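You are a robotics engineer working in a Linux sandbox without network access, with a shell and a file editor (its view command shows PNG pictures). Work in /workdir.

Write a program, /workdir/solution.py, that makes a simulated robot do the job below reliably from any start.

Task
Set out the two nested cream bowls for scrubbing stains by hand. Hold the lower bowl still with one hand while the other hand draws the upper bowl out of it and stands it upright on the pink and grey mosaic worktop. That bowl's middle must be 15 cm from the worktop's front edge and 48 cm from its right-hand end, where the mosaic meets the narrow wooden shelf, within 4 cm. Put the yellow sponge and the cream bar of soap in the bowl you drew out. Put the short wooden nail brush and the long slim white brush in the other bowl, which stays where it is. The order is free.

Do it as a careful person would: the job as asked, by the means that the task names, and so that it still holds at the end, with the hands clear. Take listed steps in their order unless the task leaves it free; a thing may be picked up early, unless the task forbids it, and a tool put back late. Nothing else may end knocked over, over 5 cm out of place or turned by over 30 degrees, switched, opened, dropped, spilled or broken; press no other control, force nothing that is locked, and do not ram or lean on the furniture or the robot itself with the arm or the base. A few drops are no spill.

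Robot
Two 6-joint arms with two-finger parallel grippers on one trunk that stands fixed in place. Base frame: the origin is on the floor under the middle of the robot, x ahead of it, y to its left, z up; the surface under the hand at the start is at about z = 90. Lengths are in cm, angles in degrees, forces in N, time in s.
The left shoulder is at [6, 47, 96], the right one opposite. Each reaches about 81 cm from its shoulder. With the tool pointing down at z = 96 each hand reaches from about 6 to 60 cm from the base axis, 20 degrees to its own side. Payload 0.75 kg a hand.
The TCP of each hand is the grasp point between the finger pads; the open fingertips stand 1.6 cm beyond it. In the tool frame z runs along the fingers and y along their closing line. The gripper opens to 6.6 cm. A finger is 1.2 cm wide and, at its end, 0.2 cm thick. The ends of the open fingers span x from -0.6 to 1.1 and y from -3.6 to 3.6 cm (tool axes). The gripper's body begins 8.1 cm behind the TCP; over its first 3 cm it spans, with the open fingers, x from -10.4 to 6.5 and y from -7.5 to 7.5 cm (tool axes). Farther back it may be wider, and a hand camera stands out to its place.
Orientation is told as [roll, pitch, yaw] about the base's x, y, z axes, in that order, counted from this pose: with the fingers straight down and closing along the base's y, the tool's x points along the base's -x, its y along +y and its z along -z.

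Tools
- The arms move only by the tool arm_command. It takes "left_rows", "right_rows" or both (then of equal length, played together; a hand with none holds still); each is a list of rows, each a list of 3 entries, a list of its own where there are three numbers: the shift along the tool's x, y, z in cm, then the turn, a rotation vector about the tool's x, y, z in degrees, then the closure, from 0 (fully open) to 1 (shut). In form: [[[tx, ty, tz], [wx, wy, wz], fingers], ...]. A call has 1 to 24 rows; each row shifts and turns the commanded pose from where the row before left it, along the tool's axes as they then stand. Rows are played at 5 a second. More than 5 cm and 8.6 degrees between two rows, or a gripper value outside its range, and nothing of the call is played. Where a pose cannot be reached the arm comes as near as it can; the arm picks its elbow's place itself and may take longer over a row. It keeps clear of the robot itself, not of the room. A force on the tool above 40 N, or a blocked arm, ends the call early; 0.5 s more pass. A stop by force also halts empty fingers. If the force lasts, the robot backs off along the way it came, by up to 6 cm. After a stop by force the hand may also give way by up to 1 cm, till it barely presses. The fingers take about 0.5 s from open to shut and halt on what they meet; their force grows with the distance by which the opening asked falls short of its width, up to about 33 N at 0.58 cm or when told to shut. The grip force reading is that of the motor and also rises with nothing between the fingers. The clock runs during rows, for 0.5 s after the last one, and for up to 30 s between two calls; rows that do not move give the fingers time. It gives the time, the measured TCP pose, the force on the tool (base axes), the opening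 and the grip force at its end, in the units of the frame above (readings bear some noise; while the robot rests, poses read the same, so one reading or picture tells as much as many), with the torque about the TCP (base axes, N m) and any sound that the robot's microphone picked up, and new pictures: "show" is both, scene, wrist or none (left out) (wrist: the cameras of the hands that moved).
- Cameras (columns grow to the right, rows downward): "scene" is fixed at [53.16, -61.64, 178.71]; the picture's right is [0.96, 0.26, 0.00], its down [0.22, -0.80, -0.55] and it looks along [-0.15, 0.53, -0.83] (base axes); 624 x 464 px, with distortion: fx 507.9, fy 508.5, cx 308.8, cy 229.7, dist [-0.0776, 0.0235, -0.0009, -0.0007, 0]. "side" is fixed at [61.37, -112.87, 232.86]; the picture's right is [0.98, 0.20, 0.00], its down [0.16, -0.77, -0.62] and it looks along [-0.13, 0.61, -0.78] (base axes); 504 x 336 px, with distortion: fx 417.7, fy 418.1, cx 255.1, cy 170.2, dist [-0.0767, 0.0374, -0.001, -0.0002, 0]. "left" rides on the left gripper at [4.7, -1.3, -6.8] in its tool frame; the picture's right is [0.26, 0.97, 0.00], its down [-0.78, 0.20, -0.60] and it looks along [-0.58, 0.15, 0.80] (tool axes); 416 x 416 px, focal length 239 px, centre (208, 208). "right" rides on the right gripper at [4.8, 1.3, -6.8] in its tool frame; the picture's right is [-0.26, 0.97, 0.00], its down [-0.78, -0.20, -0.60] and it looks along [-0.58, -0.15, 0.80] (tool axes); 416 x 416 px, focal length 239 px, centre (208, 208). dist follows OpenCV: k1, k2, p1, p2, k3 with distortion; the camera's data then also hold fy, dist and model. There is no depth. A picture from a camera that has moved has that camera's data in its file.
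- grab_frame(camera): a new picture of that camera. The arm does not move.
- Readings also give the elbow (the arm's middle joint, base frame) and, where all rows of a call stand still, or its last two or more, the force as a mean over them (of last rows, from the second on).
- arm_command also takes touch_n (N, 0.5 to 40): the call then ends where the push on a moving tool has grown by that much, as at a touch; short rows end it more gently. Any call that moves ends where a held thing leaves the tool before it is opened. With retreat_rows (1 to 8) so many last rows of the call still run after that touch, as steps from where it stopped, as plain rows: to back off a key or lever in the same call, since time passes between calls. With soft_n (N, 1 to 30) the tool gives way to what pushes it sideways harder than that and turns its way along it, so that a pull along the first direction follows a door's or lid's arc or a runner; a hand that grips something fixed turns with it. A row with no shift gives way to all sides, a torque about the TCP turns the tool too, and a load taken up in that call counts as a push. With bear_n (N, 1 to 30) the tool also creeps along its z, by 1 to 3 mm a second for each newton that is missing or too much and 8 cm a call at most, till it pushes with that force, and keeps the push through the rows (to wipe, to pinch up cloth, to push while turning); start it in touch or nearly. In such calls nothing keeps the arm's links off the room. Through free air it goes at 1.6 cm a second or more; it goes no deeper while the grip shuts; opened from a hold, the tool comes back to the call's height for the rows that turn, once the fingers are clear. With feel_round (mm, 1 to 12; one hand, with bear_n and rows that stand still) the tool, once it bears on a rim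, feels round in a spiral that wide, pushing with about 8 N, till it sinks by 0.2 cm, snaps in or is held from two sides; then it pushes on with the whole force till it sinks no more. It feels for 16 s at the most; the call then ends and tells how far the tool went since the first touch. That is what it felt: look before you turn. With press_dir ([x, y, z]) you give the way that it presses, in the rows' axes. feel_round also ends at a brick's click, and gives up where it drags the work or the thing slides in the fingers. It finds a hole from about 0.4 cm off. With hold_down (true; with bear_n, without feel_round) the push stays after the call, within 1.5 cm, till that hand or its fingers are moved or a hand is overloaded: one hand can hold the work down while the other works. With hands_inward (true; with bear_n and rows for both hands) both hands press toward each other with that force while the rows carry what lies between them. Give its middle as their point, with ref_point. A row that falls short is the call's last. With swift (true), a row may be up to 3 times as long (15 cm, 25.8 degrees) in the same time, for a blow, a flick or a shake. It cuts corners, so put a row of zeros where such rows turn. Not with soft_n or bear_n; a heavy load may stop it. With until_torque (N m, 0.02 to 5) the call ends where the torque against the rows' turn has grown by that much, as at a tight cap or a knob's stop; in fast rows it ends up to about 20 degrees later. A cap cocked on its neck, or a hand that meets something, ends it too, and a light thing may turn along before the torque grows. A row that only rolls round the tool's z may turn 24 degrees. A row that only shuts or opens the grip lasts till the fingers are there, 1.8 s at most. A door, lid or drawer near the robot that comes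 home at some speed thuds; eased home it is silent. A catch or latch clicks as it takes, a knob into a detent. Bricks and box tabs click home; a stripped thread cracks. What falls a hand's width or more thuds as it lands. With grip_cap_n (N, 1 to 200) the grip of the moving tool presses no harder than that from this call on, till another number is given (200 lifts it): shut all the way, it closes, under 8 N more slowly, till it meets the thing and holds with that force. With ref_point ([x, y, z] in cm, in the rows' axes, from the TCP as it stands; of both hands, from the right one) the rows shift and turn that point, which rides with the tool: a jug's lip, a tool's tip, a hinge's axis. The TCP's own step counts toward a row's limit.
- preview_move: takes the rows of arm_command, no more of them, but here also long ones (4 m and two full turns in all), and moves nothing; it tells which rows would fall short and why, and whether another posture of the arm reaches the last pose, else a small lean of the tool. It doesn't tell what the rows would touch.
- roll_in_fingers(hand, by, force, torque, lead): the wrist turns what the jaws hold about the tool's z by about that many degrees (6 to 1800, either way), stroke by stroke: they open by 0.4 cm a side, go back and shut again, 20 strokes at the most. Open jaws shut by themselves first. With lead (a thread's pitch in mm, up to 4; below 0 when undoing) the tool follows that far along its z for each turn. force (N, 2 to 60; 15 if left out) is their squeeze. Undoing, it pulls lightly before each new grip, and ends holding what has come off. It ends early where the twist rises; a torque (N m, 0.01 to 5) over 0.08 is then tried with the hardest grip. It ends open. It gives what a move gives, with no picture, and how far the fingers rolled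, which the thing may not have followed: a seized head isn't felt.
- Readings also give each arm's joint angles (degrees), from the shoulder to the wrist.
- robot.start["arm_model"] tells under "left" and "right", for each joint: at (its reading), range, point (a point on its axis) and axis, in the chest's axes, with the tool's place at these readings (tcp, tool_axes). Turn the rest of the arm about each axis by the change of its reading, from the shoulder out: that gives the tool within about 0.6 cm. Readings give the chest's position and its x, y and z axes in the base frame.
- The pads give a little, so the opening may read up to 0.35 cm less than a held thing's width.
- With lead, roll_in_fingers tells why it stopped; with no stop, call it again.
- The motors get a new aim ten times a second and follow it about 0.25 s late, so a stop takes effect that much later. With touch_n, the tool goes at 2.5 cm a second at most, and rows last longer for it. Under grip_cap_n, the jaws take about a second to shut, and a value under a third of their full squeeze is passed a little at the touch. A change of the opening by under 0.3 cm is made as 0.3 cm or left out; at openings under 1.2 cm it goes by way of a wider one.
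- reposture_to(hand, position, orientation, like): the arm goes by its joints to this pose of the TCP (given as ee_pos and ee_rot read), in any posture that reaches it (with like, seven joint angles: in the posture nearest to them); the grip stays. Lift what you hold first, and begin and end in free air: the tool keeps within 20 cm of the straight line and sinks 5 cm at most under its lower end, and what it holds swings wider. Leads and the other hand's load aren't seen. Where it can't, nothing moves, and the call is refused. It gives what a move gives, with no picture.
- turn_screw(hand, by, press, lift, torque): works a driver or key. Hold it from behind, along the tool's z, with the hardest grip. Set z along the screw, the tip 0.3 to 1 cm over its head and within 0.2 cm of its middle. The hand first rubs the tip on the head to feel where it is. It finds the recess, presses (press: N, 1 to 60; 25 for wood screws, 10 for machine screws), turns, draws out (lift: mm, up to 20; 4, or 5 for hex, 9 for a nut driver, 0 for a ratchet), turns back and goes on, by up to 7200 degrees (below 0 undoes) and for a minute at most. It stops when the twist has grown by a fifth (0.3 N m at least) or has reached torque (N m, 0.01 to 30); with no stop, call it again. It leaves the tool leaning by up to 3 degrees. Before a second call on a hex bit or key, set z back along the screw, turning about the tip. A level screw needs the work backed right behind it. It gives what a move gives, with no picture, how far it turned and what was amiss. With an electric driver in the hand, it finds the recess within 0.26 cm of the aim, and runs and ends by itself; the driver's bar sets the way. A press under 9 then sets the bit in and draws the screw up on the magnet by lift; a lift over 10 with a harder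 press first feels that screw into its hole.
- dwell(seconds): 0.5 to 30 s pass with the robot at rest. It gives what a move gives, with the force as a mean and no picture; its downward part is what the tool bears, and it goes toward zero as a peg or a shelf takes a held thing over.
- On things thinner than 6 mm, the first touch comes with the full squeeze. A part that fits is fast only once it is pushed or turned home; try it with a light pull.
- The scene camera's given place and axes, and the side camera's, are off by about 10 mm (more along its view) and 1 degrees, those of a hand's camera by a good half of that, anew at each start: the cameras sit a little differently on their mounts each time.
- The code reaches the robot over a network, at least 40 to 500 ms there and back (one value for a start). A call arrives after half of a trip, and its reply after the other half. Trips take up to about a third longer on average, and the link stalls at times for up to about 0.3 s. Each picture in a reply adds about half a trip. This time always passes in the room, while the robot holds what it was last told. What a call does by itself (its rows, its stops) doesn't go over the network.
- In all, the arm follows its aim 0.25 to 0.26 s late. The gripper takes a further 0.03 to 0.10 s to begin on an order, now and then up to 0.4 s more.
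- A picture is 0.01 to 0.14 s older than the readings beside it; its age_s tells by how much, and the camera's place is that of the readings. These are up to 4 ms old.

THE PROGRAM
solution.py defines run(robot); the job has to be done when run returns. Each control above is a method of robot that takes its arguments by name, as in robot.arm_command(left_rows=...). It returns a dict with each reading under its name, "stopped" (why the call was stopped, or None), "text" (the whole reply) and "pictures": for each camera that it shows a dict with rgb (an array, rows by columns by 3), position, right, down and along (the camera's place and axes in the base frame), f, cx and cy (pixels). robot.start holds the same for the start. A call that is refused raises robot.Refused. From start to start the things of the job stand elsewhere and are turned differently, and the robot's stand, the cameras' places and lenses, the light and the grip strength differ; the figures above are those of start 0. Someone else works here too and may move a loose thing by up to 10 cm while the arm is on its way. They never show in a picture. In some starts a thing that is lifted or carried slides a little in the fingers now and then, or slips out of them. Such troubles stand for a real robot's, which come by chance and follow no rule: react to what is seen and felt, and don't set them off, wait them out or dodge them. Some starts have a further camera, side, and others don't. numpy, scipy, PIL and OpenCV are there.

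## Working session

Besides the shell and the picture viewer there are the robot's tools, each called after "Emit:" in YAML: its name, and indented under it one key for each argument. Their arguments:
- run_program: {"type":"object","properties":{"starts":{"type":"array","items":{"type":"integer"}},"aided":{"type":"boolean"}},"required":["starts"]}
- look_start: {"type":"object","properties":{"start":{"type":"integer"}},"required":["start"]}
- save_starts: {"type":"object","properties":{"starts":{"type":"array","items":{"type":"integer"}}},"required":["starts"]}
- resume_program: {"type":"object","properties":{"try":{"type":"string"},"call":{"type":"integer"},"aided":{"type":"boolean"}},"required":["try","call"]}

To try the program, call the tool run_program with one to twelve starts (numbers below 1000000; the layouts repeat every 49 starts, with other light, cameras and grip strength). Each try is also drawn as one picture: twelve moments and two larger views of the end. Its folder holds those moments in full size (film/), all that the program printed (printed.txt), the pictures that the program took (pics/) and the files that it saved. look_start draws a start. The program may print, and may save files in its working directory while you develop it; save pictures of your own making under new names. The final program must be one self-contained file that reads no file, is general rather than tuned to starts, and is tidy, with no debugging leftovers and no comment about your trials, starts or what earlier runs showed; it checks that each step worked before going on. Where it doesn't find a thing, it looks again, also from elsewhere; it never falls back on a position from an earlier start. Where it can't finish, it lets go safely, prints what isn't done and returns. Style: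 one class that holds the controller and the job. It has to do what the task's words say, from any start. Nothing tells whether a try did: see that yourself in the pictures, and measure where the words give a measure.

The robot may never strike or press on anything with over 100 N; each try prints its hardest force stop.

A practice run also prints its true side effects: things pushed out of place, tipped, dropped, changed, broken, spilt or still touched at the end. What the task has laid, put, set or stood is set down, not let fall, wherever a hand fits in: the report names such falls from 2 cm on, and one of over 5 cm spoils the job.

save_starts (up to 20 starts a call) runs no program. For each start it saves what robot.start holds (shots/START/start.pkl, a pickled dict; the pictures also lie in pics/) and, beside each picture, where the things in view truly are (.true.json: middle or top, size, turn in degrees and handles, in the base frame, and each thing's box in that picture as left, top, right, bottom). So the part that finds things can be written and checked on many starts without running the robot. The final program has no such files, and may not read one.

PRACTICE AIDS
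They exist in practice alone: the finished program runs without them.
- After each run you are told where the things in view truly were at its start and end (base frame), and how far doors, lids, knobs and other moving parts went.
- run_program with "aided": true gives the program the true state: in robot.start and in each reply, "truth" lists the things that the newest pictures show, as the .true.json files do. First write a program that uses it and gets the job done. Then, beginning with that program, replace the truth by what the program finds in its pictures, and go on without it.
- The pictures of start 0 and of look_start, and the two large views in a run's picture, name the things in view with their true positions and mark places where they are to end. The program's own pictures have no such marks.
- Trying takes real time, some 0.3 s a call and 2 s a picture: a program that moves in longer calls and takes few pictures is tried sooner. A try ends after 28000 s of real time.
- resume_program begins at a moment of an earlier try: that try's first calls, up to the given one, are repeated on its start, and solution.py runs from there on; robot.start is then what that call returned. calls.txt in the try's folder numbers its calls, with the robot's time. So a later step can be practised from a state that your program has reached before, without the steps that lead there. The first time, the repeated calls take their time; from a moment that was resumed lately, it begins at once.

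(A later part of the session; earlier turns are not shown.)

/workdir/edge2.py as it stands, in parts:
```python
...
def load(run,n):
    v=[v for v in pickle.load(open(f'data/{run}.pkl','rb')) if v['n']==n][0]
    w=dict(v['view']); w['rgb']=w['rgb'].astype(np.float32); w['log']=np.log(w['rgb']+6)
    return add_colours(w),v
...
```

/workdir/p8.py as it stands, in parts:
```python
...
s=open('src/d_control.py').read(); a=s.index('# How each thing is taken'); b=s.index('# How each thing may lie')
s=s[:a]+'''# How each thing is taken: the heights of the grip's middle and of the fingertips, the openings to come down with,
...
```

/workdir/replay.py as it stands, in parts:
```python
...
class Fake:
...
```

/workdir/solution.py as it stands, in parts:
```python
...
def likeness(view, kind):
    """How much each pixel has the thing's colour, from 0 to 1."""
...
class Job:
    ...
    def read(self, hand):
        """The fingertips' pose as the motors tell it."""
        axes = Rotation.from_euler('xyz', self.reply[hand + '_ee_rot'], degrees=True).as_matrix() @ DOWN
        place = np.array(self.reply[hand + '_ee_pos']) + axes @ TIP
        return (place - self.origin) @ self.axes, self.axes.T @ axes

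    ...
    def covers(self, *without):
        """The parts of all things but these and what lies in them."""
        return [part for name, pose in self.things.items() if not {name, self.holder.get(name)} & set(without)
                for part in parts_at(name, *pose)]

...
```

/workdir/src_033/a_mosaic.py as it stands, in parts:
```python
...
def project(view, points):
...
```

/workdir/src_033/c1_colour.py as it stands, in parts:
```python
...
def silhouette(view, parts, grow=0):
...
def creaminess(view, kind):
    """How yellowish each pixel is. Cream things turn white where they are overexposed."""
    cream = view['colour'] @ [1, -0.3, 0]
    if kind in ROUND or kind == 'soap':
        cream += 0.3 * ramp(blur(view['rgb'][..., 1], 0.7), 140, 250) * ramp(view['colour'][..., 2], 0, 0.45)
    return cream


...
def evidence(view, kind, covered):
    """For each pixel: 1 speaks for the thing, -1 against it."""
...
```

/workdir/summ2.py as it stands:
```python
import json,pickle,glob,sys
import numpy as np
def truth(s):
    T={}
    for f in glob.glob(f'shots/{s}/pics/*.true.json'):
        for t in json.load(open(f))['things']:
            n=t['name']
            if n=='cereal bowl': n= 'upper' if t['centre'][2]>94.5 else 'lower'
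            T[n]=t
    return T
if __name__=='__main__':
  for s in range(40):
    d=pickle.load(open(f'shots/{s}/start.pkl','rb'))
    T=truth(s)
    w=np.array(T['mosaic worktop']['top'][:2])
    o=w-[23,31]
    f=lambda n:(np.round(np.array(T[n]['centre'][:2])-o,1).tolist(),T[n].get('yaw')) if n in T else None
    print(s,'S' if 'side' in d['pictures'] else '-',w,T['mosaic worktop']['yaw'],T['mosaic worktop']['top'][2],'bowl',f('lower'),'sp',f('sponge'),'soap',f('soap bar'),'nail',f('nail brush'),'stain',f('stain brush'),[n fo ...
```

View /workdir/runs/033_start184/film.png

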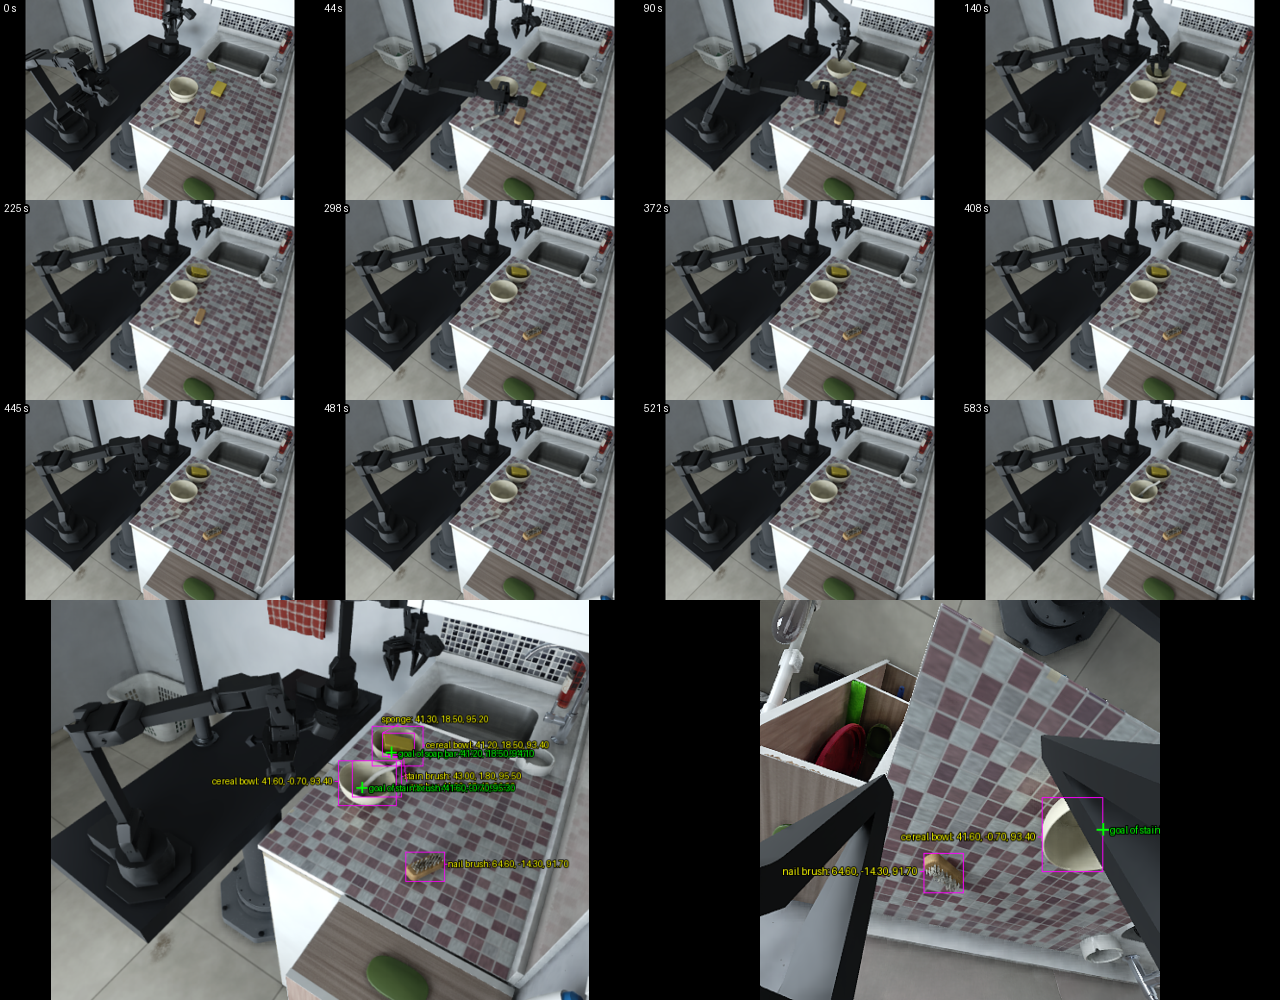

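```bash
cd /workdir && cat src/c1_colour.py src/c2_room.py
```

```text
# ---------------------------------------------------------------- the things' shapes

def rounded_block(length, width, low, high, corner, chamfer):
    """The corner points of a block along x."""
    angles = np.radians((np.arange(4)[:, None] * 90 + [0, 30, 60, 90]).ravel())
    middles = np.repeat([[1, 1], [-1, 1], [-1, -1], [1, -1]], 4, 0) * [length / 2 - corner, width / 2 - corner]
    ring = np.column_stack([np.cos(angles), np.sin(angles)])
    return np.vstack([np.column_stack([middles + ring * (corner - inset), np.full(16, z)]) for z, inset in
                      ((low, chamfer), (low + chamfer, 0), (high - chamfer, 0), (high, chamfer))])


def circle(radius, z, count=48):
    angles = np.linspace(0, 2 * np.pi, count, endpoint=False)
    return np.column_stack([radius * np.cos(angles), radius * np.sin(angles), np.full(count, z)])


RIM_RADIUS, RIM_HEIGHT, WALL, NEST = 7.45, 6.8, 0.35, 2.5
# A bowl's outside as radius and height.
PROFILE = np.array([[3.3, 0], [3.66, 0.5], [4.16, 1], [4.84, 1.5], [5.37, 2], [5.87, 2.5], [6.24, 3], [6.54, 3.5],
                    [6.79, 4], [6.98, 4.5], [7.16, 5], [7.3, 5.5], [7.4, 6.1], [RIM_RADIUS, RIM_HEIGHT - 0.05]])
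BOWL = np.vstack([circle(*ring) for ring in PROFILE])
# The middle line of the white brush's handle; its head lies toward x.
HANDLE = np.array([[-7.8, -0.1, 0.6], [-5.3, -0.2, 1.0], [-3, -0.33, 1.65], [-1, -0.36, 1.76], [1, -0.29, 1.65],
                   [4, -0.05, 1.4]])
HANDLE_RINGS = HANDLE[:, None] + circle(1, 0, 12)[:, [2, 0, 1]] * [0, 0.62, 0.52]
# The sponge is thicker toward x.
WEDGE = rounded_block(9.2, 5.95, 0, 2.8, 0.3, 0.2)
WEDGE[:, 2] *= 1 + 0.074 * WEDGE[:, 0]

BOWLS = ('lower bowl', 'upper bowl')
ROUND = (*BOWLS, 'stack')
LOPSIDED = ('sponge', 'white brush')
# The turns about its length with which a thing may lie after a fall.
ROLLS = {'sponge': (0, 90), 'nail brush': (0, 180, 90), 'white brush': (0, 90, -90, 180)}
# The mix of yellowness, redness and brightness by which each thing stands out in a bowl, and by how much at least.
SIGNS = {'sponge': ((1, 0, 0), 0.4), 'soap': ((0, 0, 1), 0.6), 'nail brush': ((0, 2, 0), 0.13),
         'white brush': ((-2, 0, 0), 0.18)}
# Each thing as it lies on the worktop: the convex parts that show its colour.
SHAPES = {
    'lower bowl': [BOWL],
    'upper bowl': [BOWL],
    'stack': [BOWL, BOWL + UP * NEST],
    'sponge': [WEDGE],
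    'soap': [rounded_block(7.4, 4.6, 0, 2.0, 0.9, 0.45)],
    'nail brush': [rounded_block(9.5, 3.6, 1.4, 3.4, 1.0, 0.35)],
    'white brush': [rounded_block(3.8, 1.3, 0.1, 2.0, 0.1, 0.05) + [5.9, 0, 0]]
                   + [HANDLE_RINGS[k:k + 2].reshape(-1, 3) for k in range(len(HANDLE) - 1)],
}


def parts_at(kind, place, axes):
    return [part @ axes.T + place for part in SHAPES[kind]]


def silhouette(view, parts, grow=0):
    mask = np.zeros(view['rgb'].shape[:2], np.uint8)
    for part in parts:
        part = part[(part - view['p']) @ view['R'][:, 2] > 0.5]
        if len(part) > 2:
            cv2.fillConvexPoly(mask, cv2.convexHull((8 * project(view, part)).astype(np.int32)), 1, shift=3)
    return cv2.dilate(mask, np.ones((2 * grow + 1, 2 * grow + 1), np.uint8)) > 0


def outline(view, parts):
    """Points on the silhouette of convex parts: their places, their outward directions in the picture, their parts."""
    hulls, points, normals, owners = [], [], [], []
    for owner, part in enumerate(parts):
        part = part[(part - view['p']) @ view['R'][:, 2] > 0.5]
        pixels = project(view, part).astype(np.float32)
        order = cv2.convexHull(pixels, returnPoints=False)[:, 0] if len(part) > 2 else []
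        hulls.append(pixels[order])
        for a, b in zip(order, np.roll(order, -1)):
            length = min(np.linalg.norm(pixels[b] - pixels[a]) / 3, np.linalg.norm(part[b] - part[a]) / 0.25)
            count = int(length + 0.7)
            for share in (np.arange(count) + 0.5) / max(count, 1):
                points.append(part[a] + share * (part[b] - part[a]))
                normals.append(unit((pixels[b] - pixels[a])[::-1] * [1, -1]))
                owners.append(owner)
    points, normals, owners = np.reshape(points, (-1, 3)), np.reshape(normals, (-1, 2)), np.array(owners, int)
    pixels = project(view, points)
    keep = in_picture(view, pixels, 4)
    for other, hull in enumerate(hulls):
        for k in np.flatnonzero(keep & (owners != other) & (len(hull) > 2)):
            keep[k] = cv2.pointPolygonTest(hull, (pixels[k] + normals[k]).tolist(), False) < 0
    return points[keep], normals[keep], owners[keep]


# ---------------------------------------------------------------- finding the things

def chroma(log):
    """Yellowness, redness and brightness of logarithmic colours."""
    red, green, blue = np.moveaxis(log, -1, 0)
    return np.stack([(red + green) / 2 - blue, red - green, green], -1)


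def add_colours(view):
    """Give a registered view its colours relative to the grey tiles nearby, and what lies under each pixel."""
    height, width = view['hidden'].shape
    ground = on_plane(view, rays(view, np.mgrid[:height, :width].reshape(2, -1).T[:, ::-1])).reshape(height, width, 3)
    colour = chroma(blur(view['log'], 0.7))
    row, column = tile_counts(ground)
    inset = 0.5 - np.maximum(abs(row % 1 - 0.5), abs(column % 1 - 0.5))
    mosaic = on_mosaic(ground, -0.2) & (np.linalg.norm(ground - view['p'], axis=-1) < 4.5 * view['p'][2])
    chosen = np.flatnonzero(mosaic & ~view['hidden'] & (inset > 0.22))
    chosen = chosen[np.linspace(0, len(chosen) - 1, 900).astype(int)]
    points, tiles = ground.reshape(-1, 3)[chosen], colour.reshape(-1, 3)[chosen]
    pink = on_pink(points)
    plain = tiles[:, 2] > np.percentile(tiles[:, 2], 85) - 1.3
    plain &= tiles[:, 0] < np.percentile(tiles[plain, 0], 15) + 0.13
    to_pink = np.array([0.04, 0.19, -0.45])
    if min((plain & pink).sum(), (plain & ~pink).sum()) > 30:
        to_pink = np.median(tiles[plain & pink], 0) - np.median(tiles[plain & ~pink], 0)
    grey = tiles - pink[:, None] * to_pink
    usual = np.median(grey[plain], 0)
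    trust = plain / (1 + np.sum(((grey - usual) / [0.07, 0.07, 0.5]) ** 2, 1)) ** 2
    coarse = np.clip(ground[6::12, 6::12, None, :2], 0, [DEPTH, FRONT_WIDTH])
    weight = trust * np.exp(-np.sum((coarse - points[:, :2]) ** 2, -1) / 80)
    field = (weight @ grey + usual) / (weight.sum(-1, keepdims=True) + 1)
    colour = colour - cv2.resize(field.astype(np.float32), (width, height))
    view.update(colour=colour, mosaic=mosaic, grout=inset < 0.13, pink=on_pink(ground, 0.13), to_pink=to_pink,
                hidden=view['hidden'] | (cv2.dilate((colour[..., 2] < -1.05).astype(np.uint8), np.ones((3, 3))) > 0))
    return view


def hide_furniture(view):
    """Mark where something pale that is bigger than the bowls stands between a fixed camera and the worktop."""
    gain = view['f'][0] / np.linalg.norm(view['p'] - [DEPTH / 2, FRONT_WIDTH / 2, 0])
    pale = cv2.morphologyEx(np.uint8(view['colour'][..., 2] > 0), cv2.MORPH_CLOSE, np.ones((int(1.3 * gain) | 1,) * 2))
    core = distance_transform_edt(pale) > 11 * gain
    furniture = core.any() & (distance_transform_edt(~core) < 11 * gain + 2)
    return {**view, 'hidden': view['hidden'] | furniture}


def ramp(value, low, high):
    return np.clip((value - low) / (high - low), 0, 1)


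def creaminess(view, kind):
    """How yellowish each pixel is. Cream things turn white where they are overexposed."""
    cream = view['colour'] @ [1, -0.3, 0]
    if kind in ROUND or kind == 'soap':
        cream += 0.3 * ramp(blur(view['rgb'][..., 1], 0.7), 140, 250) * ramp(view['colour'][..., 2], 0, 0.45)
    return cream


def likeness(view, kind):
    """How much each pixel has the thing's colour, from 0 to 1."""
    _, red, bright = np.moveaxis(view['colour'], -1, 0)
    cream = creaminess(view, kind)
    if kind == 'sponge':
        return ramp(cream, 0.45, 0.75)
    if kind == 'nail brush':
        return ramp(cream, 0.1, 0.36) * ramp(red, 0.09, 0.15) * ramp(cream, 0.75, 0.6)
    if kind == 'white brush':
        pale = bright - 1.5 * red + 2 * np.clip(cream, -0.05, 0.05)
        over_pink = ramp(pale / (1.5 * view['to_pink'][1] - view['to_pink'][2]), -0.65, -0.25)
        return np.where(view['pink'], over_pink, 0.15 + 0.85 * ramp(pale, -0.05, 0.45)) * ramp(cream, 0.2, 0.13)
    return ramp(cream, 0.03, 0.17) * ramp(cream, 0.45, 0.35) * ramp(red, 0.19, 0.13)


def evidence(view, kind, covered):
    """For each pixel: 1 speaks for the thing, -1 against it."""
    votes = 2 * likeness(view, kind).astype(np.float32) - 1
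    if kind == 'nail brush':
        bristles = int(1.5 * view['f'][0] / view['p'][2]) * 2 + 1
        votes = cv2.morphologyEx(votes, cv2.MORPH_CLOSE, cv2.getStructuringElement(cv2.MORPH_ELLIPSE, (bristles,) * 2))
    votes = np.where(view['mosaic'], votes, np.minimum(votes, 0) * (kind != 'white brush'))
    if kind == 'white brush':
        votes = np.where(view['grout'], 0.5 * votes, votes)
    if kind in BOWLS:
        covered = covered | (likeness(view, 'sponge') + likeness(view, 'nail brush') > 0.5)
    return np.where(view['hidden'] | covered, 0, votes).astype(np.float32)


def probes(kind):
    """Points inside a thing, and points around it."""
    if kind == 'white brush':
        x = np.linspace(-7.3, 7.3, 19)
        line = np.column_stack([x, np.interp(x, *HANDLE.T[:2]), np.interp(x, *HANDLE.T[::2]).round(0).clip(0.8, 1.6)])
        return line, np.vstack([line[::2] + [0, 1.7, 0], line[::2] - [0, 1.7, 0], line[[0, -1]] * [1.25, 1, 1]])
    if kind in ROUND:
        brim = RIM_HEIGHT + NEST * (kind == 'stack') - 0.3
        inside = np.vstack([circle(6.8, brim, 16), circle(3.5, brim, 8), circle(5.8, 3, 8), circle(3.2, 0.8, 6)])
        return inside, circle(9.2, brim, 16)
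    low, high = SHAPES[kind][0].min(0), SHAPES[kind][0].max(0)
    box = np.stack(np.meshgrid(np.linspace(-1, 1, 5), [-1, 0, 1], [0]), -1).reshape(-1, 3)
    rim = box[abs(box).max(1) == 1]
    return box * (high - 0.6) + UP * (low + high) / 2, rim * (high + 1.5) + UP * (low + high) / 2


def search(views, kind, covers, near=None):
    """The best place and yaw for a thing on the worktop, with a score of 1 for a clear view of it.
    covers holds the parts of other things; near limits the search to the surroundings of a place."""
    scale, pad = 2.5, 25
    low, high = np.array([0.0, 0.0]), np.array([REACHED_DEPTH, FRONT_WIDTH + 1])
    if near is not None:
        low, high = near[:2] - 11, near[:2] + 11
    grid = ground_grid(*np.transpose([low - pad / scale, high + pad / scale]), scale)
    inside, around = probes(kind)
    layers = {z: np.zeros(grid.shape[:2], np.float32) for z in inside[:, 2]}
    seen = np.zeros(grid.shape[:2], np.float32)
    for view in views:
        votes = evidence(view, kind, silhouette(view, covers, 2))
        for z in layers:
            points = grid + UP * z
            pixels = project(view, points)
            visible = in_picture(view, pixels) & ((points - view['p']) @ view['R'][:, 2] > 1)
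            layers[z] += blur(sample(votes, pixels) * visible, 0.5)
            seen += blur(1.0 * (sample(abs(votes), pixels) * visible > 0), 3) / len(layers)
    rows, columns = np.array(grid.shape[:2]) - 2 * pad

    def mean_at(points, axes):
        shifts = (points @ axes.T * scale).round().astype(int) + pad
        return sum(layers[z][i:i + rows, j:j + columns] for (i, j, _), z in zip(shifts, points[:, 2])) / len(points)

    best = (-1.0, None, 0.0)
    for yaw in [0] if kind in ROUND else range(0, 360, 4) if kind == 'white brush' else range(0, 180, 6):
        axes = turn(UP * yaw)
        within, without = mean_at(inside, axes), mean_at(around, axes)
        score = (within + np.minimum(within, -without)) / 2
        score = score / np.sqrt(np.maximum(seen[pad:pad + rows, pad:pad + columns], 1))
        i, j = np.unravel_index(score.argmax(), score.shape)
        if score[i, j] > best[0]:
            best = float(score[i, j]), grid[i + pad, j + pad], yaw
    return best


def edges(view, kind, parts, covered, reach):
    """Where the picture shows the parts' outline, at most reach cm from where it is expected.
    Returns the outline's points, directions and parts, the pixels seen, and how many points were in view."""
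    points, normals, owners = outline(view, parts)
    pixels = project(view, points)
    gain = view['f'][0] / np.median((np.vstack(parts) - view['p']) @ view['R'][:, 2]).clip(5)
    half = int(2 * max(reach * gain, 1.5)) + 3
    strip = pixels[:, None] + np.arange(-half, half + 1)[:, None] * 0.5 * normals[:, None]
    blocked = view['hidden'] | covered
    if kind == 'white brush':
        profile = np.stack([sample(view['colour'][..., k], strip) for k in range(3)], -1) @ [2, -1.5, 1]
        step, least = abs(profile[:, :-6] - profile[:, 6:]), 0.07
        grout = sample((view['grout'] & view['mosaic']).astype(np.float32), strip) > 0.5
        step *= np.where(grout[:, 6:] | grout[:, 3:-3], 0.25, 1)
    else:
        profile = sample(creaminess(view, kind), strip)
        step, least = profile[:, :-6] - profile[:, 6:], {'sponge': 0.25, 'nail brush': 0.12}.get(kind, 0.05)
    clear = sample(blocked.astype(np.float32), strip).max(1, initial=0) == 0
    offset, strength = peak_offset(step)
    good = clear & (strength > least) & (abs(offset) < half - 3.5)
    return points[good], normals[good], owners[good], (pixels + normals * offset[:, None] * 0.5)[good], clear.sum()


def fit_outline(views, kind, pose_of, start, leeway, covers=(), reaches=(0.9, 0.5, 0.25)):
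    """Refine the numbers from which pose_of makes the (place, axes) of each part. leeway tells how far each may be
    off. Returns them, the share of the outline in view that agrees, and how many of its points do."""
    numbers, leeway = np.array(start, float), np.array(leeway, float)
    covered = [silhouette(view, covers, 2) for view in views]
    for reach in reaches:
        poses = pose_of(numbers)
        parts = [part @ axes.T + place for part, (place, axes) in zip(SHAPES[kind], poses)]
        found = [edges(view, kind, parts, mask, reach) for view, mask in zip(views, covered)]
        own = []
        for points, _, owners, _, _ in found:
            places, axes = (np.array(column)[owners] for column in zip(*poses))
            own.append(np.einsum('nij,ni->nj', axes, points - places))

        def misfit(trial):
            places, axes = (np.array(column) for column in zip(*pose_of(trial)))
            gaps = []
            for view, local, (_, normals, owners, seen, _) in zip(views, own, found):
                points = np.einsum('nij,nj->ni', axes[owners], local) + places[owners]
                gain = view['f'][0] / np.linalg.norm(points - view['p'], axis=1)
                gaps.append(np.sum((project(view, points) - seen) * normals, 1) / np.hypot(0.6, 0.07 * gain))
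            gaps, scale = np.concatenate(gaps), max(1, 3 * reach)
            return np.r_[np.sign(gaps) * scale * np.sqrt(np.log1p((gaps / scale) ** 2)), (trial - start) / leeway]

        fit = least_squares(misfit, numbers, x_scale=leeway, max_nfev=15)
        numbers = fit.x
    agreeing = np.sum(abs(fit.fun[:-len(numbers)]) < 1.1)
    return numbers, agreeing / max(sum(f[-1] for f in found), 12), agreeing


def fit_lying(views, kind, place, yaw, covers=(), slides=(0,), either_way=True):
    """Refine the place and yaw of a thing that lies on the worktop, on whichever side. slides are the shifts along
    its length to start from. Returns place and yaw, and the share of the outline that agrees."""
    def fit(roll, flip, slide):
        rolled, points = turn([roll, 0, 0]), np.vstack(SHAPES[kind])
        middle = (points[:, 2].min() + points[:, 2].max()) / 2
        shift = [0, middle * rolled[2, 1], -(points @ rolled[2]).min() if roll else 0]

        def pose_of(numbers):
            level = turn(UP * numbers[2])
            return [(np.r_[numbers[:2], 0] + level @ shift, level @ rolled)] * len(SHAPES[kind])

        start = [*(place + slide * heading(yaw))[:2], yaw + flip]
        return fit_outline(views, kind, pose_of, start, [1, 1, 10], covers)

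    fits, flips = [], (0, 180) if either_way and kind in LOPSIDED else (0,)
    for roll in ROLLS.get(kind, (0,)):
        fits += [fit(roll, flip, slide) for flip in flips for slide in slides]
        numbers, share, _ = max(fits, key=lambda result: result[2] * result[1] ** 0.7)
        if share > (0.62 if kind == 'white brush' else 0.8):
            break
    return np.r_[numbers[:2], 0], numbers[2], share


def shows_in_bowl(view, kind, pose, bowl):
    """Whether a thing, at about this pose, stands out against the inside of the bowl at that place."""
    mix, least = SIGNS[kind]
    signal = view['colour'] @ np.float32(mix)
    opening = silhouette(view, [circle(RIM_RADIUS - 0.6, RIM_HEIGHT) + bowl])
    for shift in box_points(*[np.arange(-1.5, 1.6, 0.5)] * 2, [0]):
        parts = parts_at(kind, pose[0] + shift, pose[1])
        own = silhouette(view, parts) & opening
        around = silhouette(view, parts, 8) & opening & ~own
        if min(own.sum(), around.sum()) > 150 and np.median(signal[own]) - np.median(signal[around]) > least:
            return True
    return False


# ---------------------------------------------------------------- room to move

SIZES = {'sponge': np.array([9.2, 5.95, 3.5]), 'soap': np.array([7.4, 4.6, 2.0]),
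         'nail brush': np.array([9.5, 3.6, 3.4]), 'white brush': np.array([15.6, 1.9, 2.6])}
# A bowl's inside as radius and height.
HOLLOW = np.array([[0, 0.95], [3.3, 1.05], [4.25, 1.5], [4.86, 2], [5.38, 2.5], [5.8, 3], [6.13, 3.5], [6.4, 4],
                   [6.8, 5], [7.05, 6.1], [RIM_RADIUS - WALL, RIM_HEIGHT], [RIM_RADIUS, RIM_HEIGHT]])
# Cuts through a finger: how far behind its tip, from and to which x, and how thick.
FINGER_CUTS = np.array([[0, -0.5, 0.5, 0.2], [2.6, -1.44, 1.0, 1.24], [5, -2.3, 1.5, 2.3], [7, -2.8, 2.0, 4.0],
                        [9.7, -2.8, 2.0, 4.2]])


def bowl_distances():
    """The distance from a bowl's wall, in steps of 0.05 over the radius and the height (from -8)."""
    wall = np.zeros((320, 480), np.uint8)
    section = (np.vstack([[0, 0], PROFILE, HOLLOW[::-1]]) + [0, 8]) * 20
    cv2.fillPoly(wall, [section.round().astype(np.int32)[:, ::-1]], 1)
    return (distance_transform_edt(1 - wall) - distance_transform_edt(wall)) / 20


def skin(kind):
    """Points spread over a thing's surface."""
    if kind in BOWLS:
        return BOWL[::3]
    if kind == 'white brush':
        x = np.arange(-7.8, 4, 0.3)
        line = np.column_stack([x, np.interp(x, *HANDLE.T[:2]), np.interp(x, *HANDLE.T[::2])])
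        handle = line[:, None] + [[0, -0.6, 0], [0, 0, -0.55], [0, 0.6, 0]]
        return np.vstack([handle.reshape(-1, 3), box_points(np.linspace(4, 7.8, 8), [-0.65, 0.65], [0.1, 2.0])])
    length, width, height = SIZES[kind]
    underside = box_points(np.linspace(-1, 1, 7) * (length / 2 - 1), np.linspace(-1, 1, 5) * (width / 2 - 0.3), [0])
    if kind == 'nail brush':
        return np.vstack([*SHAPES[kind], underside * [1.05, 0.85, 1]])
    return np.vstack([rounded_block(length, width, 0, height, 0.7, 0.25), underside])


BOWL_DISTANCES = bowl_distances()
SKINS = {name: skin(name) for name in (*BOWLS, *SIZES)}


@lru_cache
def gripper_points(width):
    """Points on a gripper that is this far open, in the frame of its fingertips."""
    behind = np.arange(0, 9.6, 0.5)
    low, high, thick = (np.interp(behind, FINGER_CUTS[:, 0], column)[:, None] for column in FINGER_CUTS.T[1:])
    across, outward = np.array([[0, 0.5, 1, 0, 1, 0, 0.25, 0.5, 0.75, 1], [0, 0, 0, 0.5, 0.5, 1, 1, 1, 1, 1]])
    x, y = low + across * (high - low), width / 2 + outward * thick
    finger = np.stack([x, y, 0 * x - behind[:, None]], -1).reshape(-1, 3)
    body = box_points(np.linspace(-10.8, 6.1, 10), np.linspace(-7.5, 7.5, 8), [-9.7, -12.7])
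    camera = box_points([2.4, 4.4, 6.4], [-3, -1, 1, 3], [-7.0])
    return np.vstack([finger, finger * [1, -1, 1], body, camera])


def distance(name, pose, points):
    """How far the points are from a thing; less than 0 inside it."""
    local = (points - pose[0]) @ pose[1]
    if name in BOWLS:
        radius, height = np.hypot(local[..., 0], local[..., 1]), local[..., 2] + 8
        return BOWL_DISTANCES[np.minimum(radius * 20, 319).astype(int), np.clip(height * 20, 0, 479).astype(int)]
    excess = abs(local - UP * SIZES[name][2] / 2) - SIZES[name] / 2
    return np.linalg.norm(np.maximum(excess, 0), axis=-1) + np.minimum(excess.max(-1), 0)


def top(name, pose, points):
    """The height of a level thing's upper surface at these points, or 0 beside it."""
    local = (points - pose[0]) @ pose[1]
    if name in BOWLS:
        radius = np.hypot(local[..., 0], local[..., 1])
        return (np.interp(radius, *HOLLOW.T) + pose[0][2]) * (radius < RIM_RADIUS + 0.1)
    return (SIZES[name][2] + pose[0][2]) * np.all(abs(local[..., :2]) < SIZES[name][:2] / 2 + 0.2, -1)
```

```bash
cd /workdir && sed -n '/^157 254s take/,/^205 /p' runs/033_start184/dev.txt | cut -c1-160 | head -80; cat lp.py; cat tr1.py; grep -l "t180\|t9[0-9]\|t8[0-9]\|t17[0-9]" runs/0[23]*/dev.txt
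```

```text
157 254s take right nail brush False r [26.87 14.16 12.82] lag [ 0.    0.   -0.02] w 6.58 
      nail brush true [36.6 15.7  1.7] t180 err [ 6.57 -7.46 11.47] 35
      s lower 1.12
      f lower n4 0.86
      s upper 1.02
      f upper n4 0.85
      s spong 0.00
      s soap 0.01
      s nail  0.00
      s white 0.59
      f white n4 0.72
      s lower 1.41
      f lower n6 0.89
      s upper 1.02
      f upper n6 0.85
      s nail  0.09
      s lower 1.56
      f lower n8 0.79
      s upper 1.59
      f upper n8 0.92
      s nail  0.07
      s lower 1.63
      f lower n10 0.81
      s upper 2.28
      f upper n10 0.90
      s nail  0.36
      f nail  n10 0.21
      s lower 1.63
      f lower n10 0.81
      s upper 2.28
      f upper n10 0.90
181 288s review  
      lower true [13.6 29.3  3.4] t0 err [-0.06 -0.14 -0.  ] lean [0. 0.] 
      sponge true [13.3 48.5  5.2] t0 err [-0.19  0.28  0.7 ] -60 
      soap true [13.2 48.4  2.8] t1 err [ 0.01  0.09 -0.09] -1 
      white brush true [15.   9.7  1.3] t0 err [0.07 0.16 0.  ] -1 
      upper true [13.2 48.5  3.4] t0 err [-0.09 -0.14 -0.  ] lean [0. 0.]
      s lower 1.17
      f lower n4 0.84
      s upper 0.97
      f upper n4 0.89
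      s spong 0.00
      s soap 0.04
      s nail  0.00
      s white 0.58
      f white n4 0.73
      s lower 1.44
      f lower n6 0.93
      s upper 1.00
      f upper n6 0.88
      s nail  0.05
      s lower 1.56
      f lower n8 0.77
      s upper 1.57
      f upper n8 0.93
      s nail  0.01
      s lower 1.63
      f lower n10 0.81
      s upper 2.24
      f upper n10 0.92
      s nail  0.35
      f nail  n10 0.17
      s lower 1.63
      f lower n10 0.82
      s upper 2.24
      f upper n10 0.92
205 326s review  
"""lp.py RUN out ncols scale n1 n2 ...: montage of the pictures at these log indices"""
import pickle,sys,cv2,numpy as np
run,out,n,sc=sys.argv[1],sys.argv[2],int(sys.argv[3]),float(sys.argv[4])
ims=[]; cache={}
for a in sys.argv[5:]:
    r=run
    if ':' in a: r,a=a.split(':')
    if r not in cache: cache[r]=pickle.load(open(f'runs/{r}/log.pkl','rb'))
    L=cache[r]; i=int(a)
    for c,p in L[i][2].get('pictures',{}).items():
        im=cv2.resize(np.ascontiguousarray(np.asarray(p['rgb'],np.uint8)[...,::-1]),None,fx=sc,fy=sc,interpolation=cv2.INTER_CUBIC if sc>1 else cv2.INTER_AREA)
        cv2.putText(im,f'{r[-7:]} {i} {c}',(5,15),0,0.5,(0,255,255),1); ims.append(im)
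H=max(i.shape[0] for i in ims);W=max(i.shape[1] for i in ims)
while len(ims)%n: ims.append(np.zeros((H,W,3),np.uint8))
ims=[np.pad(i,((0,H-i.shape[0]),(0,W-i.shape[1]),(0,0))) for i in ims]
cv2.imwrite(out,np.vstack([np.hstack(ims[i:i+n]) for i in range(0,len(ims),n)]))
"""tr1.py RUN a-b name hand: truth of a thing per call"""
import pickle,sys,numpy as np
np.set_printoptions(precision=2,suppress=True,linewidth=200)
L=pickle.load(open(f'runs/{sys.argv[1]}/log.pkl','rb')); a,b=map(int,sys.argv[2].split('-')); h=sys.argv[3]
w=[t for t in L[0][2]['truth'] if t['name']=='mosaic worktop'][0]['top']; o=np.array([w[0]-26,w[1]-34,90])
for i in range(a,b+1):
    n,k,r=L[i]
    T=['%s %s y%s t%s'%(t['name'][:6],t['centre']-o,t.get('yaw'),t.get('tilt')) for t in r.get('truth',[]) if any(t['name'].startswith(x) for x in sys.argv[4:]) and (t['name']!='cereal bowl' or ((t['centre']-o)[1]>41)==(h=='left'))]
    print(i,'%.1f'%r.get('clock',0),n[:3],k.get('camera',len(k.get(h+'_rows',[]))),r[h+'_ee_pos']-o if h+'_ee_pos' in r else '',r.get(h+'_ee_rot'),'w',r.get(h+'_gripper_width'),'F',r.get(h+'_wrist_force'),*T,[l for l in r['text'].split('\n') if 'sound' in l or 'hear' in l])
runs/023_start0/dev.txt
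runs/023_start14/dev.txt
runs/023_start19/dev.txt
runs/023_start36/dev.txt
runs/023_start38/dev.txt
runs/023_start4/dev.txt
runs/028_start68/dev.txt
runs/032_start150/dev.txt
runs/032_start165/dev.txt
runs/033_start184/dev.txt
```

```bash
cd /workdir && python - <<'E'
import pickle
L=pickle.load(open('runs/033_start184/log.pkl','rb'))
print([(i,k.get('camera')) for i,(n,k,r) in enumerate(L) if n=='grab_frame' and 150<i<185])
E
for r in 023_start0 023_start14 023_start19 023_start36 023_start38 023_start4 028_start68 032_start165; do echo $r; grep -h "t180\|t9[0-9]\|t8[0-9]\|t17[0-9]" runs/$r/dev.txt | head -2; done; cat rp2.py | head -50; cat src/x_drop.py; python tr1.py 033_start184 152-158 right nail
```

```text
[(152, 'right'), (159, 'left'), (161, 'right'), (162, 'scene'), (163, 'side'), (165, 'left'), (167, 'right'), (168, 'scene'), (169, 'side'), (171, 'left'), (173, 'right'), (174, 'scene'), (175, 'side'), (177, 'left'), (179, 'right'), (180, 'scene'), (181, 'side'), (183, 'left')]
023_start0
      nail brush true [13.1 14.2  1.8] t90 err [-0.02 -1.52 -0.1 ] 0 
      nail brush true [13.1 14.2  1.8] t90 err [-0.07 -1.41 -0.1 ] -1
023_start14
      nail brush true [15.2 15.3  1.8] t90 err [-0.14  0.07 -0.1 ] -0 
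      nail brush true [15.2 15.3  1.8] t90 err [-0.13  0.17 -0.1 ] 0
023_start19
      nail brush true [17.6 18.2  1.7] t180 err [ 2.63 -3.    9.63] 27
      nail brush true [17.6 18.2  1.7] t180 err [ 2.63 -3.    9.63] 27
023_start36
      nail brush true [ 19.3 -12.8 -88.3] t180 err [-11.08 -12.59  97.91] -57
      nail brush true [ 19.3 -12.8 -88.3] t180 err [-11.08 -12.59  97.91] -57
023_start38
      nail brush true [22.8  3.6  1.7] t180 err [0.72 6.53 8.31] 30
      nail brush true [22.8  3.6  1.7] t180 err [-0.41  1.61 -0.  ] -2 
023_start4
      nail brush true [24.2 17.   1.8] t90 err [ 0.15  1.37 -0.1 ] 1 
      nail brush true [24.2 17.   1.8] t90 err [ 0.13  1.32 -0.1 ] -1
028_start68
      nail brush true [20.1 18.3  1.8] t90 err [-0.22  0.77 -0.1 ] 1 
      nail brush true [20.1 18.3  1.8] t90 err [-0.28  0.73 -0.1 ] 1
032_start165
      nail brush true [22.3 15.9  1.8] t90 err [-6.4   9.93  9.36] -45
      nail brush true [22.3 15.9  1.8] t90 err [-6.4   9.93  9.36] -45 
"""rp2.py RUN a-b: right inner tip relative to the true lower bowl"""
import pickle,sys,io,contextlib,os,numpy as np
from replay import Fake
run=sys.argv[1]; R=[tuple(map(int,a.split('-'))) for a in sys.argv[2:]]
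L=pickle.load(open(f'runs/{run}/log.pkl','rb')); G={}; exec(open(f'runs/{run}/solution.py').read(),G)
F=Fake(L); J=G['Job']; old=J.play; out=[]; H={}
oh=J.hold_lower_bowl
def hl(s,hold): H['h']=hold; return oh(s,hold)
J.hold_lower_bowl=hl
def play(s,hand,*a,**k):
    r=old(s,hand,*a,**k)
    if any(a<=F.i<=b for a,b in R):
        T=G['truth'](s); o=H['h'][0]; rad,z=s.inner_tip(H['h']); lo,up=T['lower bowl'],T['upper bowl']
        err=(s.things['lower bowl'][0]-lo[0])@o
        out.append('%d %s r %.2f true %.2f z %.2f lag out %.2f z %.2f w %.2f | lower %s t%.0f upper rel out %.2f z %.2f t%.0f F %s'%(F.i,hand[0],rad,rad+err,z,s.lag('right')@o,s.lag('right')[2],s.width('right'),lo[0],lo[2],(up[0]-lo[0])@o,up[0][2],up[2],np.array(s.reply['right_wrist_force'])))
    if F.i>max(b for a,b in R): raise SystemExit
    return r
J.play=play; os.chdir('/tmp')
try:
    with contextlib.redirect_stdout(io.StringIO()): G['run'](F)
except SystemExit: pass
print('\n'.join(' '.join(l.split()) for l in out))
def go(j):
    """Development only: lets each loose thing fall once from the lift, and stands the bowl against the soap at first."""
    rng=np.random.default_rng(int(abs(j.robot.start['pictures']['scene']['position'][0])*100))
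    take=j.take; dropped=set()
    def take2(hand,name,grasp):
        ok=take(hand,name,grasp)
        if ok and name not in dropped and name!='soap':
            dropped.add(name); p,A=j.pose(hand)
            j.move(hand,(p-UP*rng.uniform(0,2),turn(heading(rng.uniform(0,360))*20)@A),step=1.5)
            j.let_go(hand,6.6); j.robot.dwell(seconds=1); say(j,'DROPPED',name); return False
        return ok
    j.take=take2
    cg=j.choose_goal; st={'first':True}
    def choose_goal():
        if st['first'] and not j.nested and j.load['left'] is None: st['first']=False
        if not st['first']: return cg()
        if 'g' not in st:
            p,A=j.things['soap']; side=A[:,1]*np.sign(-A[1,1]); 
            if abs(side[1])<.5: st['first']=False; return cg()
            g=p+side*(RIM_RADIUS+2.3-.7); st['g']=g; GOAL[:]=g+side*0.8; say(j,'GOAL',GOAL)
        return st['g']
    j.choose_goal=choose_goal
    j.run()
152 0.0 gra right  None w None F None nail b [27.8 20.8  1.7] y-82.0 t0 []
153 241.8 arm 2 [27.47 19.22  5.76] [-8.1, -29.1, 98.5] w 6.61 F [-2.7, -2.8, 3.3] nail b [27.8 20.8  1.7] y-82.0 t0 []
154 243.8 arm 6 [27.73 20.85  2.63] [-6.9, -28.9, 97.7] w 6.61 F [-27.4, -16.6, -2.9] nail b [27.8 20.8  1.7] y-82.0 t0 []
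155 247.4 arm 6 [27.8  20.99  2.69] [-7.2, -28.9, 97.7] w 3.6 F [-28.4, -16.3, -0.3] nail b [27.9 20.8  1.7] y-82.0 t0 []
156 251.6 arm 14 [26.82 13.81 14.22] [-6.7, -28.3, 97.8] w 1.26 F [6.2, 1.7, 3.4] nail b [36.6 15.7  1.7] y-119.0 t180 []
157 254.2 arm 4 [26.82 13.81 14.2 ] [-6.7, -28.3, 97.8] w 6.58 F [6.1, 2.0, 3.4] nail b [36.6 15.7  1.7] y-119.0 t180 []
158 255.2 arm 0 [26.81 13.81 14.19] [-6.7, -28.3, 97.8] w 6.58 F [6.2, 2.2, 3.0] nail b [36.6 15.7  1.7] y-119.0 t180 []
```

```bash
cd /workdir && cat > up1.py <<'E'
"""Crops round an upside-down nail brush with its likeness."""
import pickle,sys,io,contextlib,os,numpy as np,cv2
from replay import Fake
from offl import *
run,upto,x,y=sys.argv[1],int(sys.argv[2]),float(sys.argv[3]),float(sys.argv[4])
L=pickle.load(open(f'runs/{run}/log.pkl','rb')); G={}; exec(open(f'runs/{run}/solution.py').read(),G)
F=Fake(L); J=G['Job']; old=J.recognise; keep={}
def rec(s,name,views,near=None):
    if name=='nail brush': keep['v']=views; keep['c']=s.covers(name); keep['t']=dict(s.things)
    if F.i>upto: raise SystemExit
    r=old(s,name,views,near)
    if name=='nail brush': keep['last']=(views,s.covers(name),dict(s.things))
    return r
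J.recognise=rec; os.chdir('/tmp')
try:
    with contextlib.redirect_stdout(io.StringIO()): G['run'](F)
except SystemExit: pass
os.chdir('/workdir'); pickle.dump(keep['last'],open(f'data/up_{run}.pkl','wb')); print(len(keep['last'][0]))
E
cat replay.py; time python up1.py 033_start184 181 36.6 15.7
```

```text
import pickle,sys,io,contextlib,os,numpy as np
class Fake:
    class Refused(Exception): pass
    def __init__(s,L): s.L=L; s.i=0; s.start=L[0][2]
    def __getattr__(s,n):
        def f(**k):
            s.i+=1; assert s.L[s.i][0]==n,(s.i,n,s.L[s.i][0]); return s.L[s.i][2]
        return f
def views(run):
    """Every registration of a run: the guess, the result and the truth."""
    L=pickle.load(open(f'runs/{run}/log.pkl','rb')); G={}; exec(open(f'runs/{run}/solution.py').read(),G)
    F=Fake(L); out=[]; old=G['register']
    w=[t for t in L[0][2]['truth'] if t['name']=='mosaic worktop'][0]['top']; o=np.array([w[0]-26,w[1]-34,90])
    slim=lambda v:None if v is None else {k:(v[k].astype(np.uint8) if k=='rgb' else v[k]) for k in v if k!='log'}
    def register(view,hidden,spread):
        v=old(view,hidden,spread)
        out.append(dict(guess=slim({**view,'hidden':hidden}),view=slim(v),spread=spread,truth=L[F.i][2].get('truth',[]),o=o,n=F.i,hand=L[F.i][1].get('camera','fixed'),run=run))
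        return v
    G['register']=register; d=os.getcwd(); os.chdir('/tmp')
    try:
        with contextlib.redirect_stdout(io.StringIO()): G['run'](F)
    except Exception as e: print(run,repr(e))
    os.chdir(d); return out
if __name__=='__main__':
    for r in sys.argv[1:]:
        V=views(r); print(r,[(v['n'],v['hand'][0],v['view'] and v['view'].get('agreeing')) for v in V]); pickle.dump(V,open(f'data/{r}.pkl','wb'))
10
real	0m36.656s
user	0m41.951s
sys	0m0.870s
```

```bash
cd /workdir && cat > up2.py <<'E'
from offl import *
import cv2
run,x,y,yaw=sys.argv[1],*map(float,sys.argv[2:5])
views,covers,things=pickle.load(open(f'data/up_{run}.pkl','rb'))
cols=[]
for v in views:
    c=project(v,np.array([[x,y,1.7]]))[0]; g=v['f'][0]/np.linalg.norm(v['p']-[x,y,1.7]); r=8*g
    M=np.array([[120/r,0,120-c[0]*120/r],[0,120/r,120-c[1]*120/r]])
    w=lambda im: cv2.warpAffine(im,M,(240,240),flags=cv2.INTER_CUBIC)
    e=evidence(v,'nail brush',silhouette(v,covers,2))
    g3=lambda a: np.repeat(np.uint8(np.clip(a,0,1)*255)[...,None],3,-1)
    cols.append(np.vstack([w(np.uint8(v['rgb'])[...,::-1].copy()),w(g3(likeness(v,'nail brush'))),w(g3(e/2+.5)),w(g3(v['hidden']*1.0)),w(g3(creaminess(v,'nail brush')*1.5+.2))]))
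im=np.hstack(cols); cv2.imwrite('v/up2.png',cv2.resize(im,None,fx=.8,fy=.8,interpolation=cv2.INTER_AREA))
E
python up2.py 033_start184 36.6 15.7 -119
```

```text
(no output)
```

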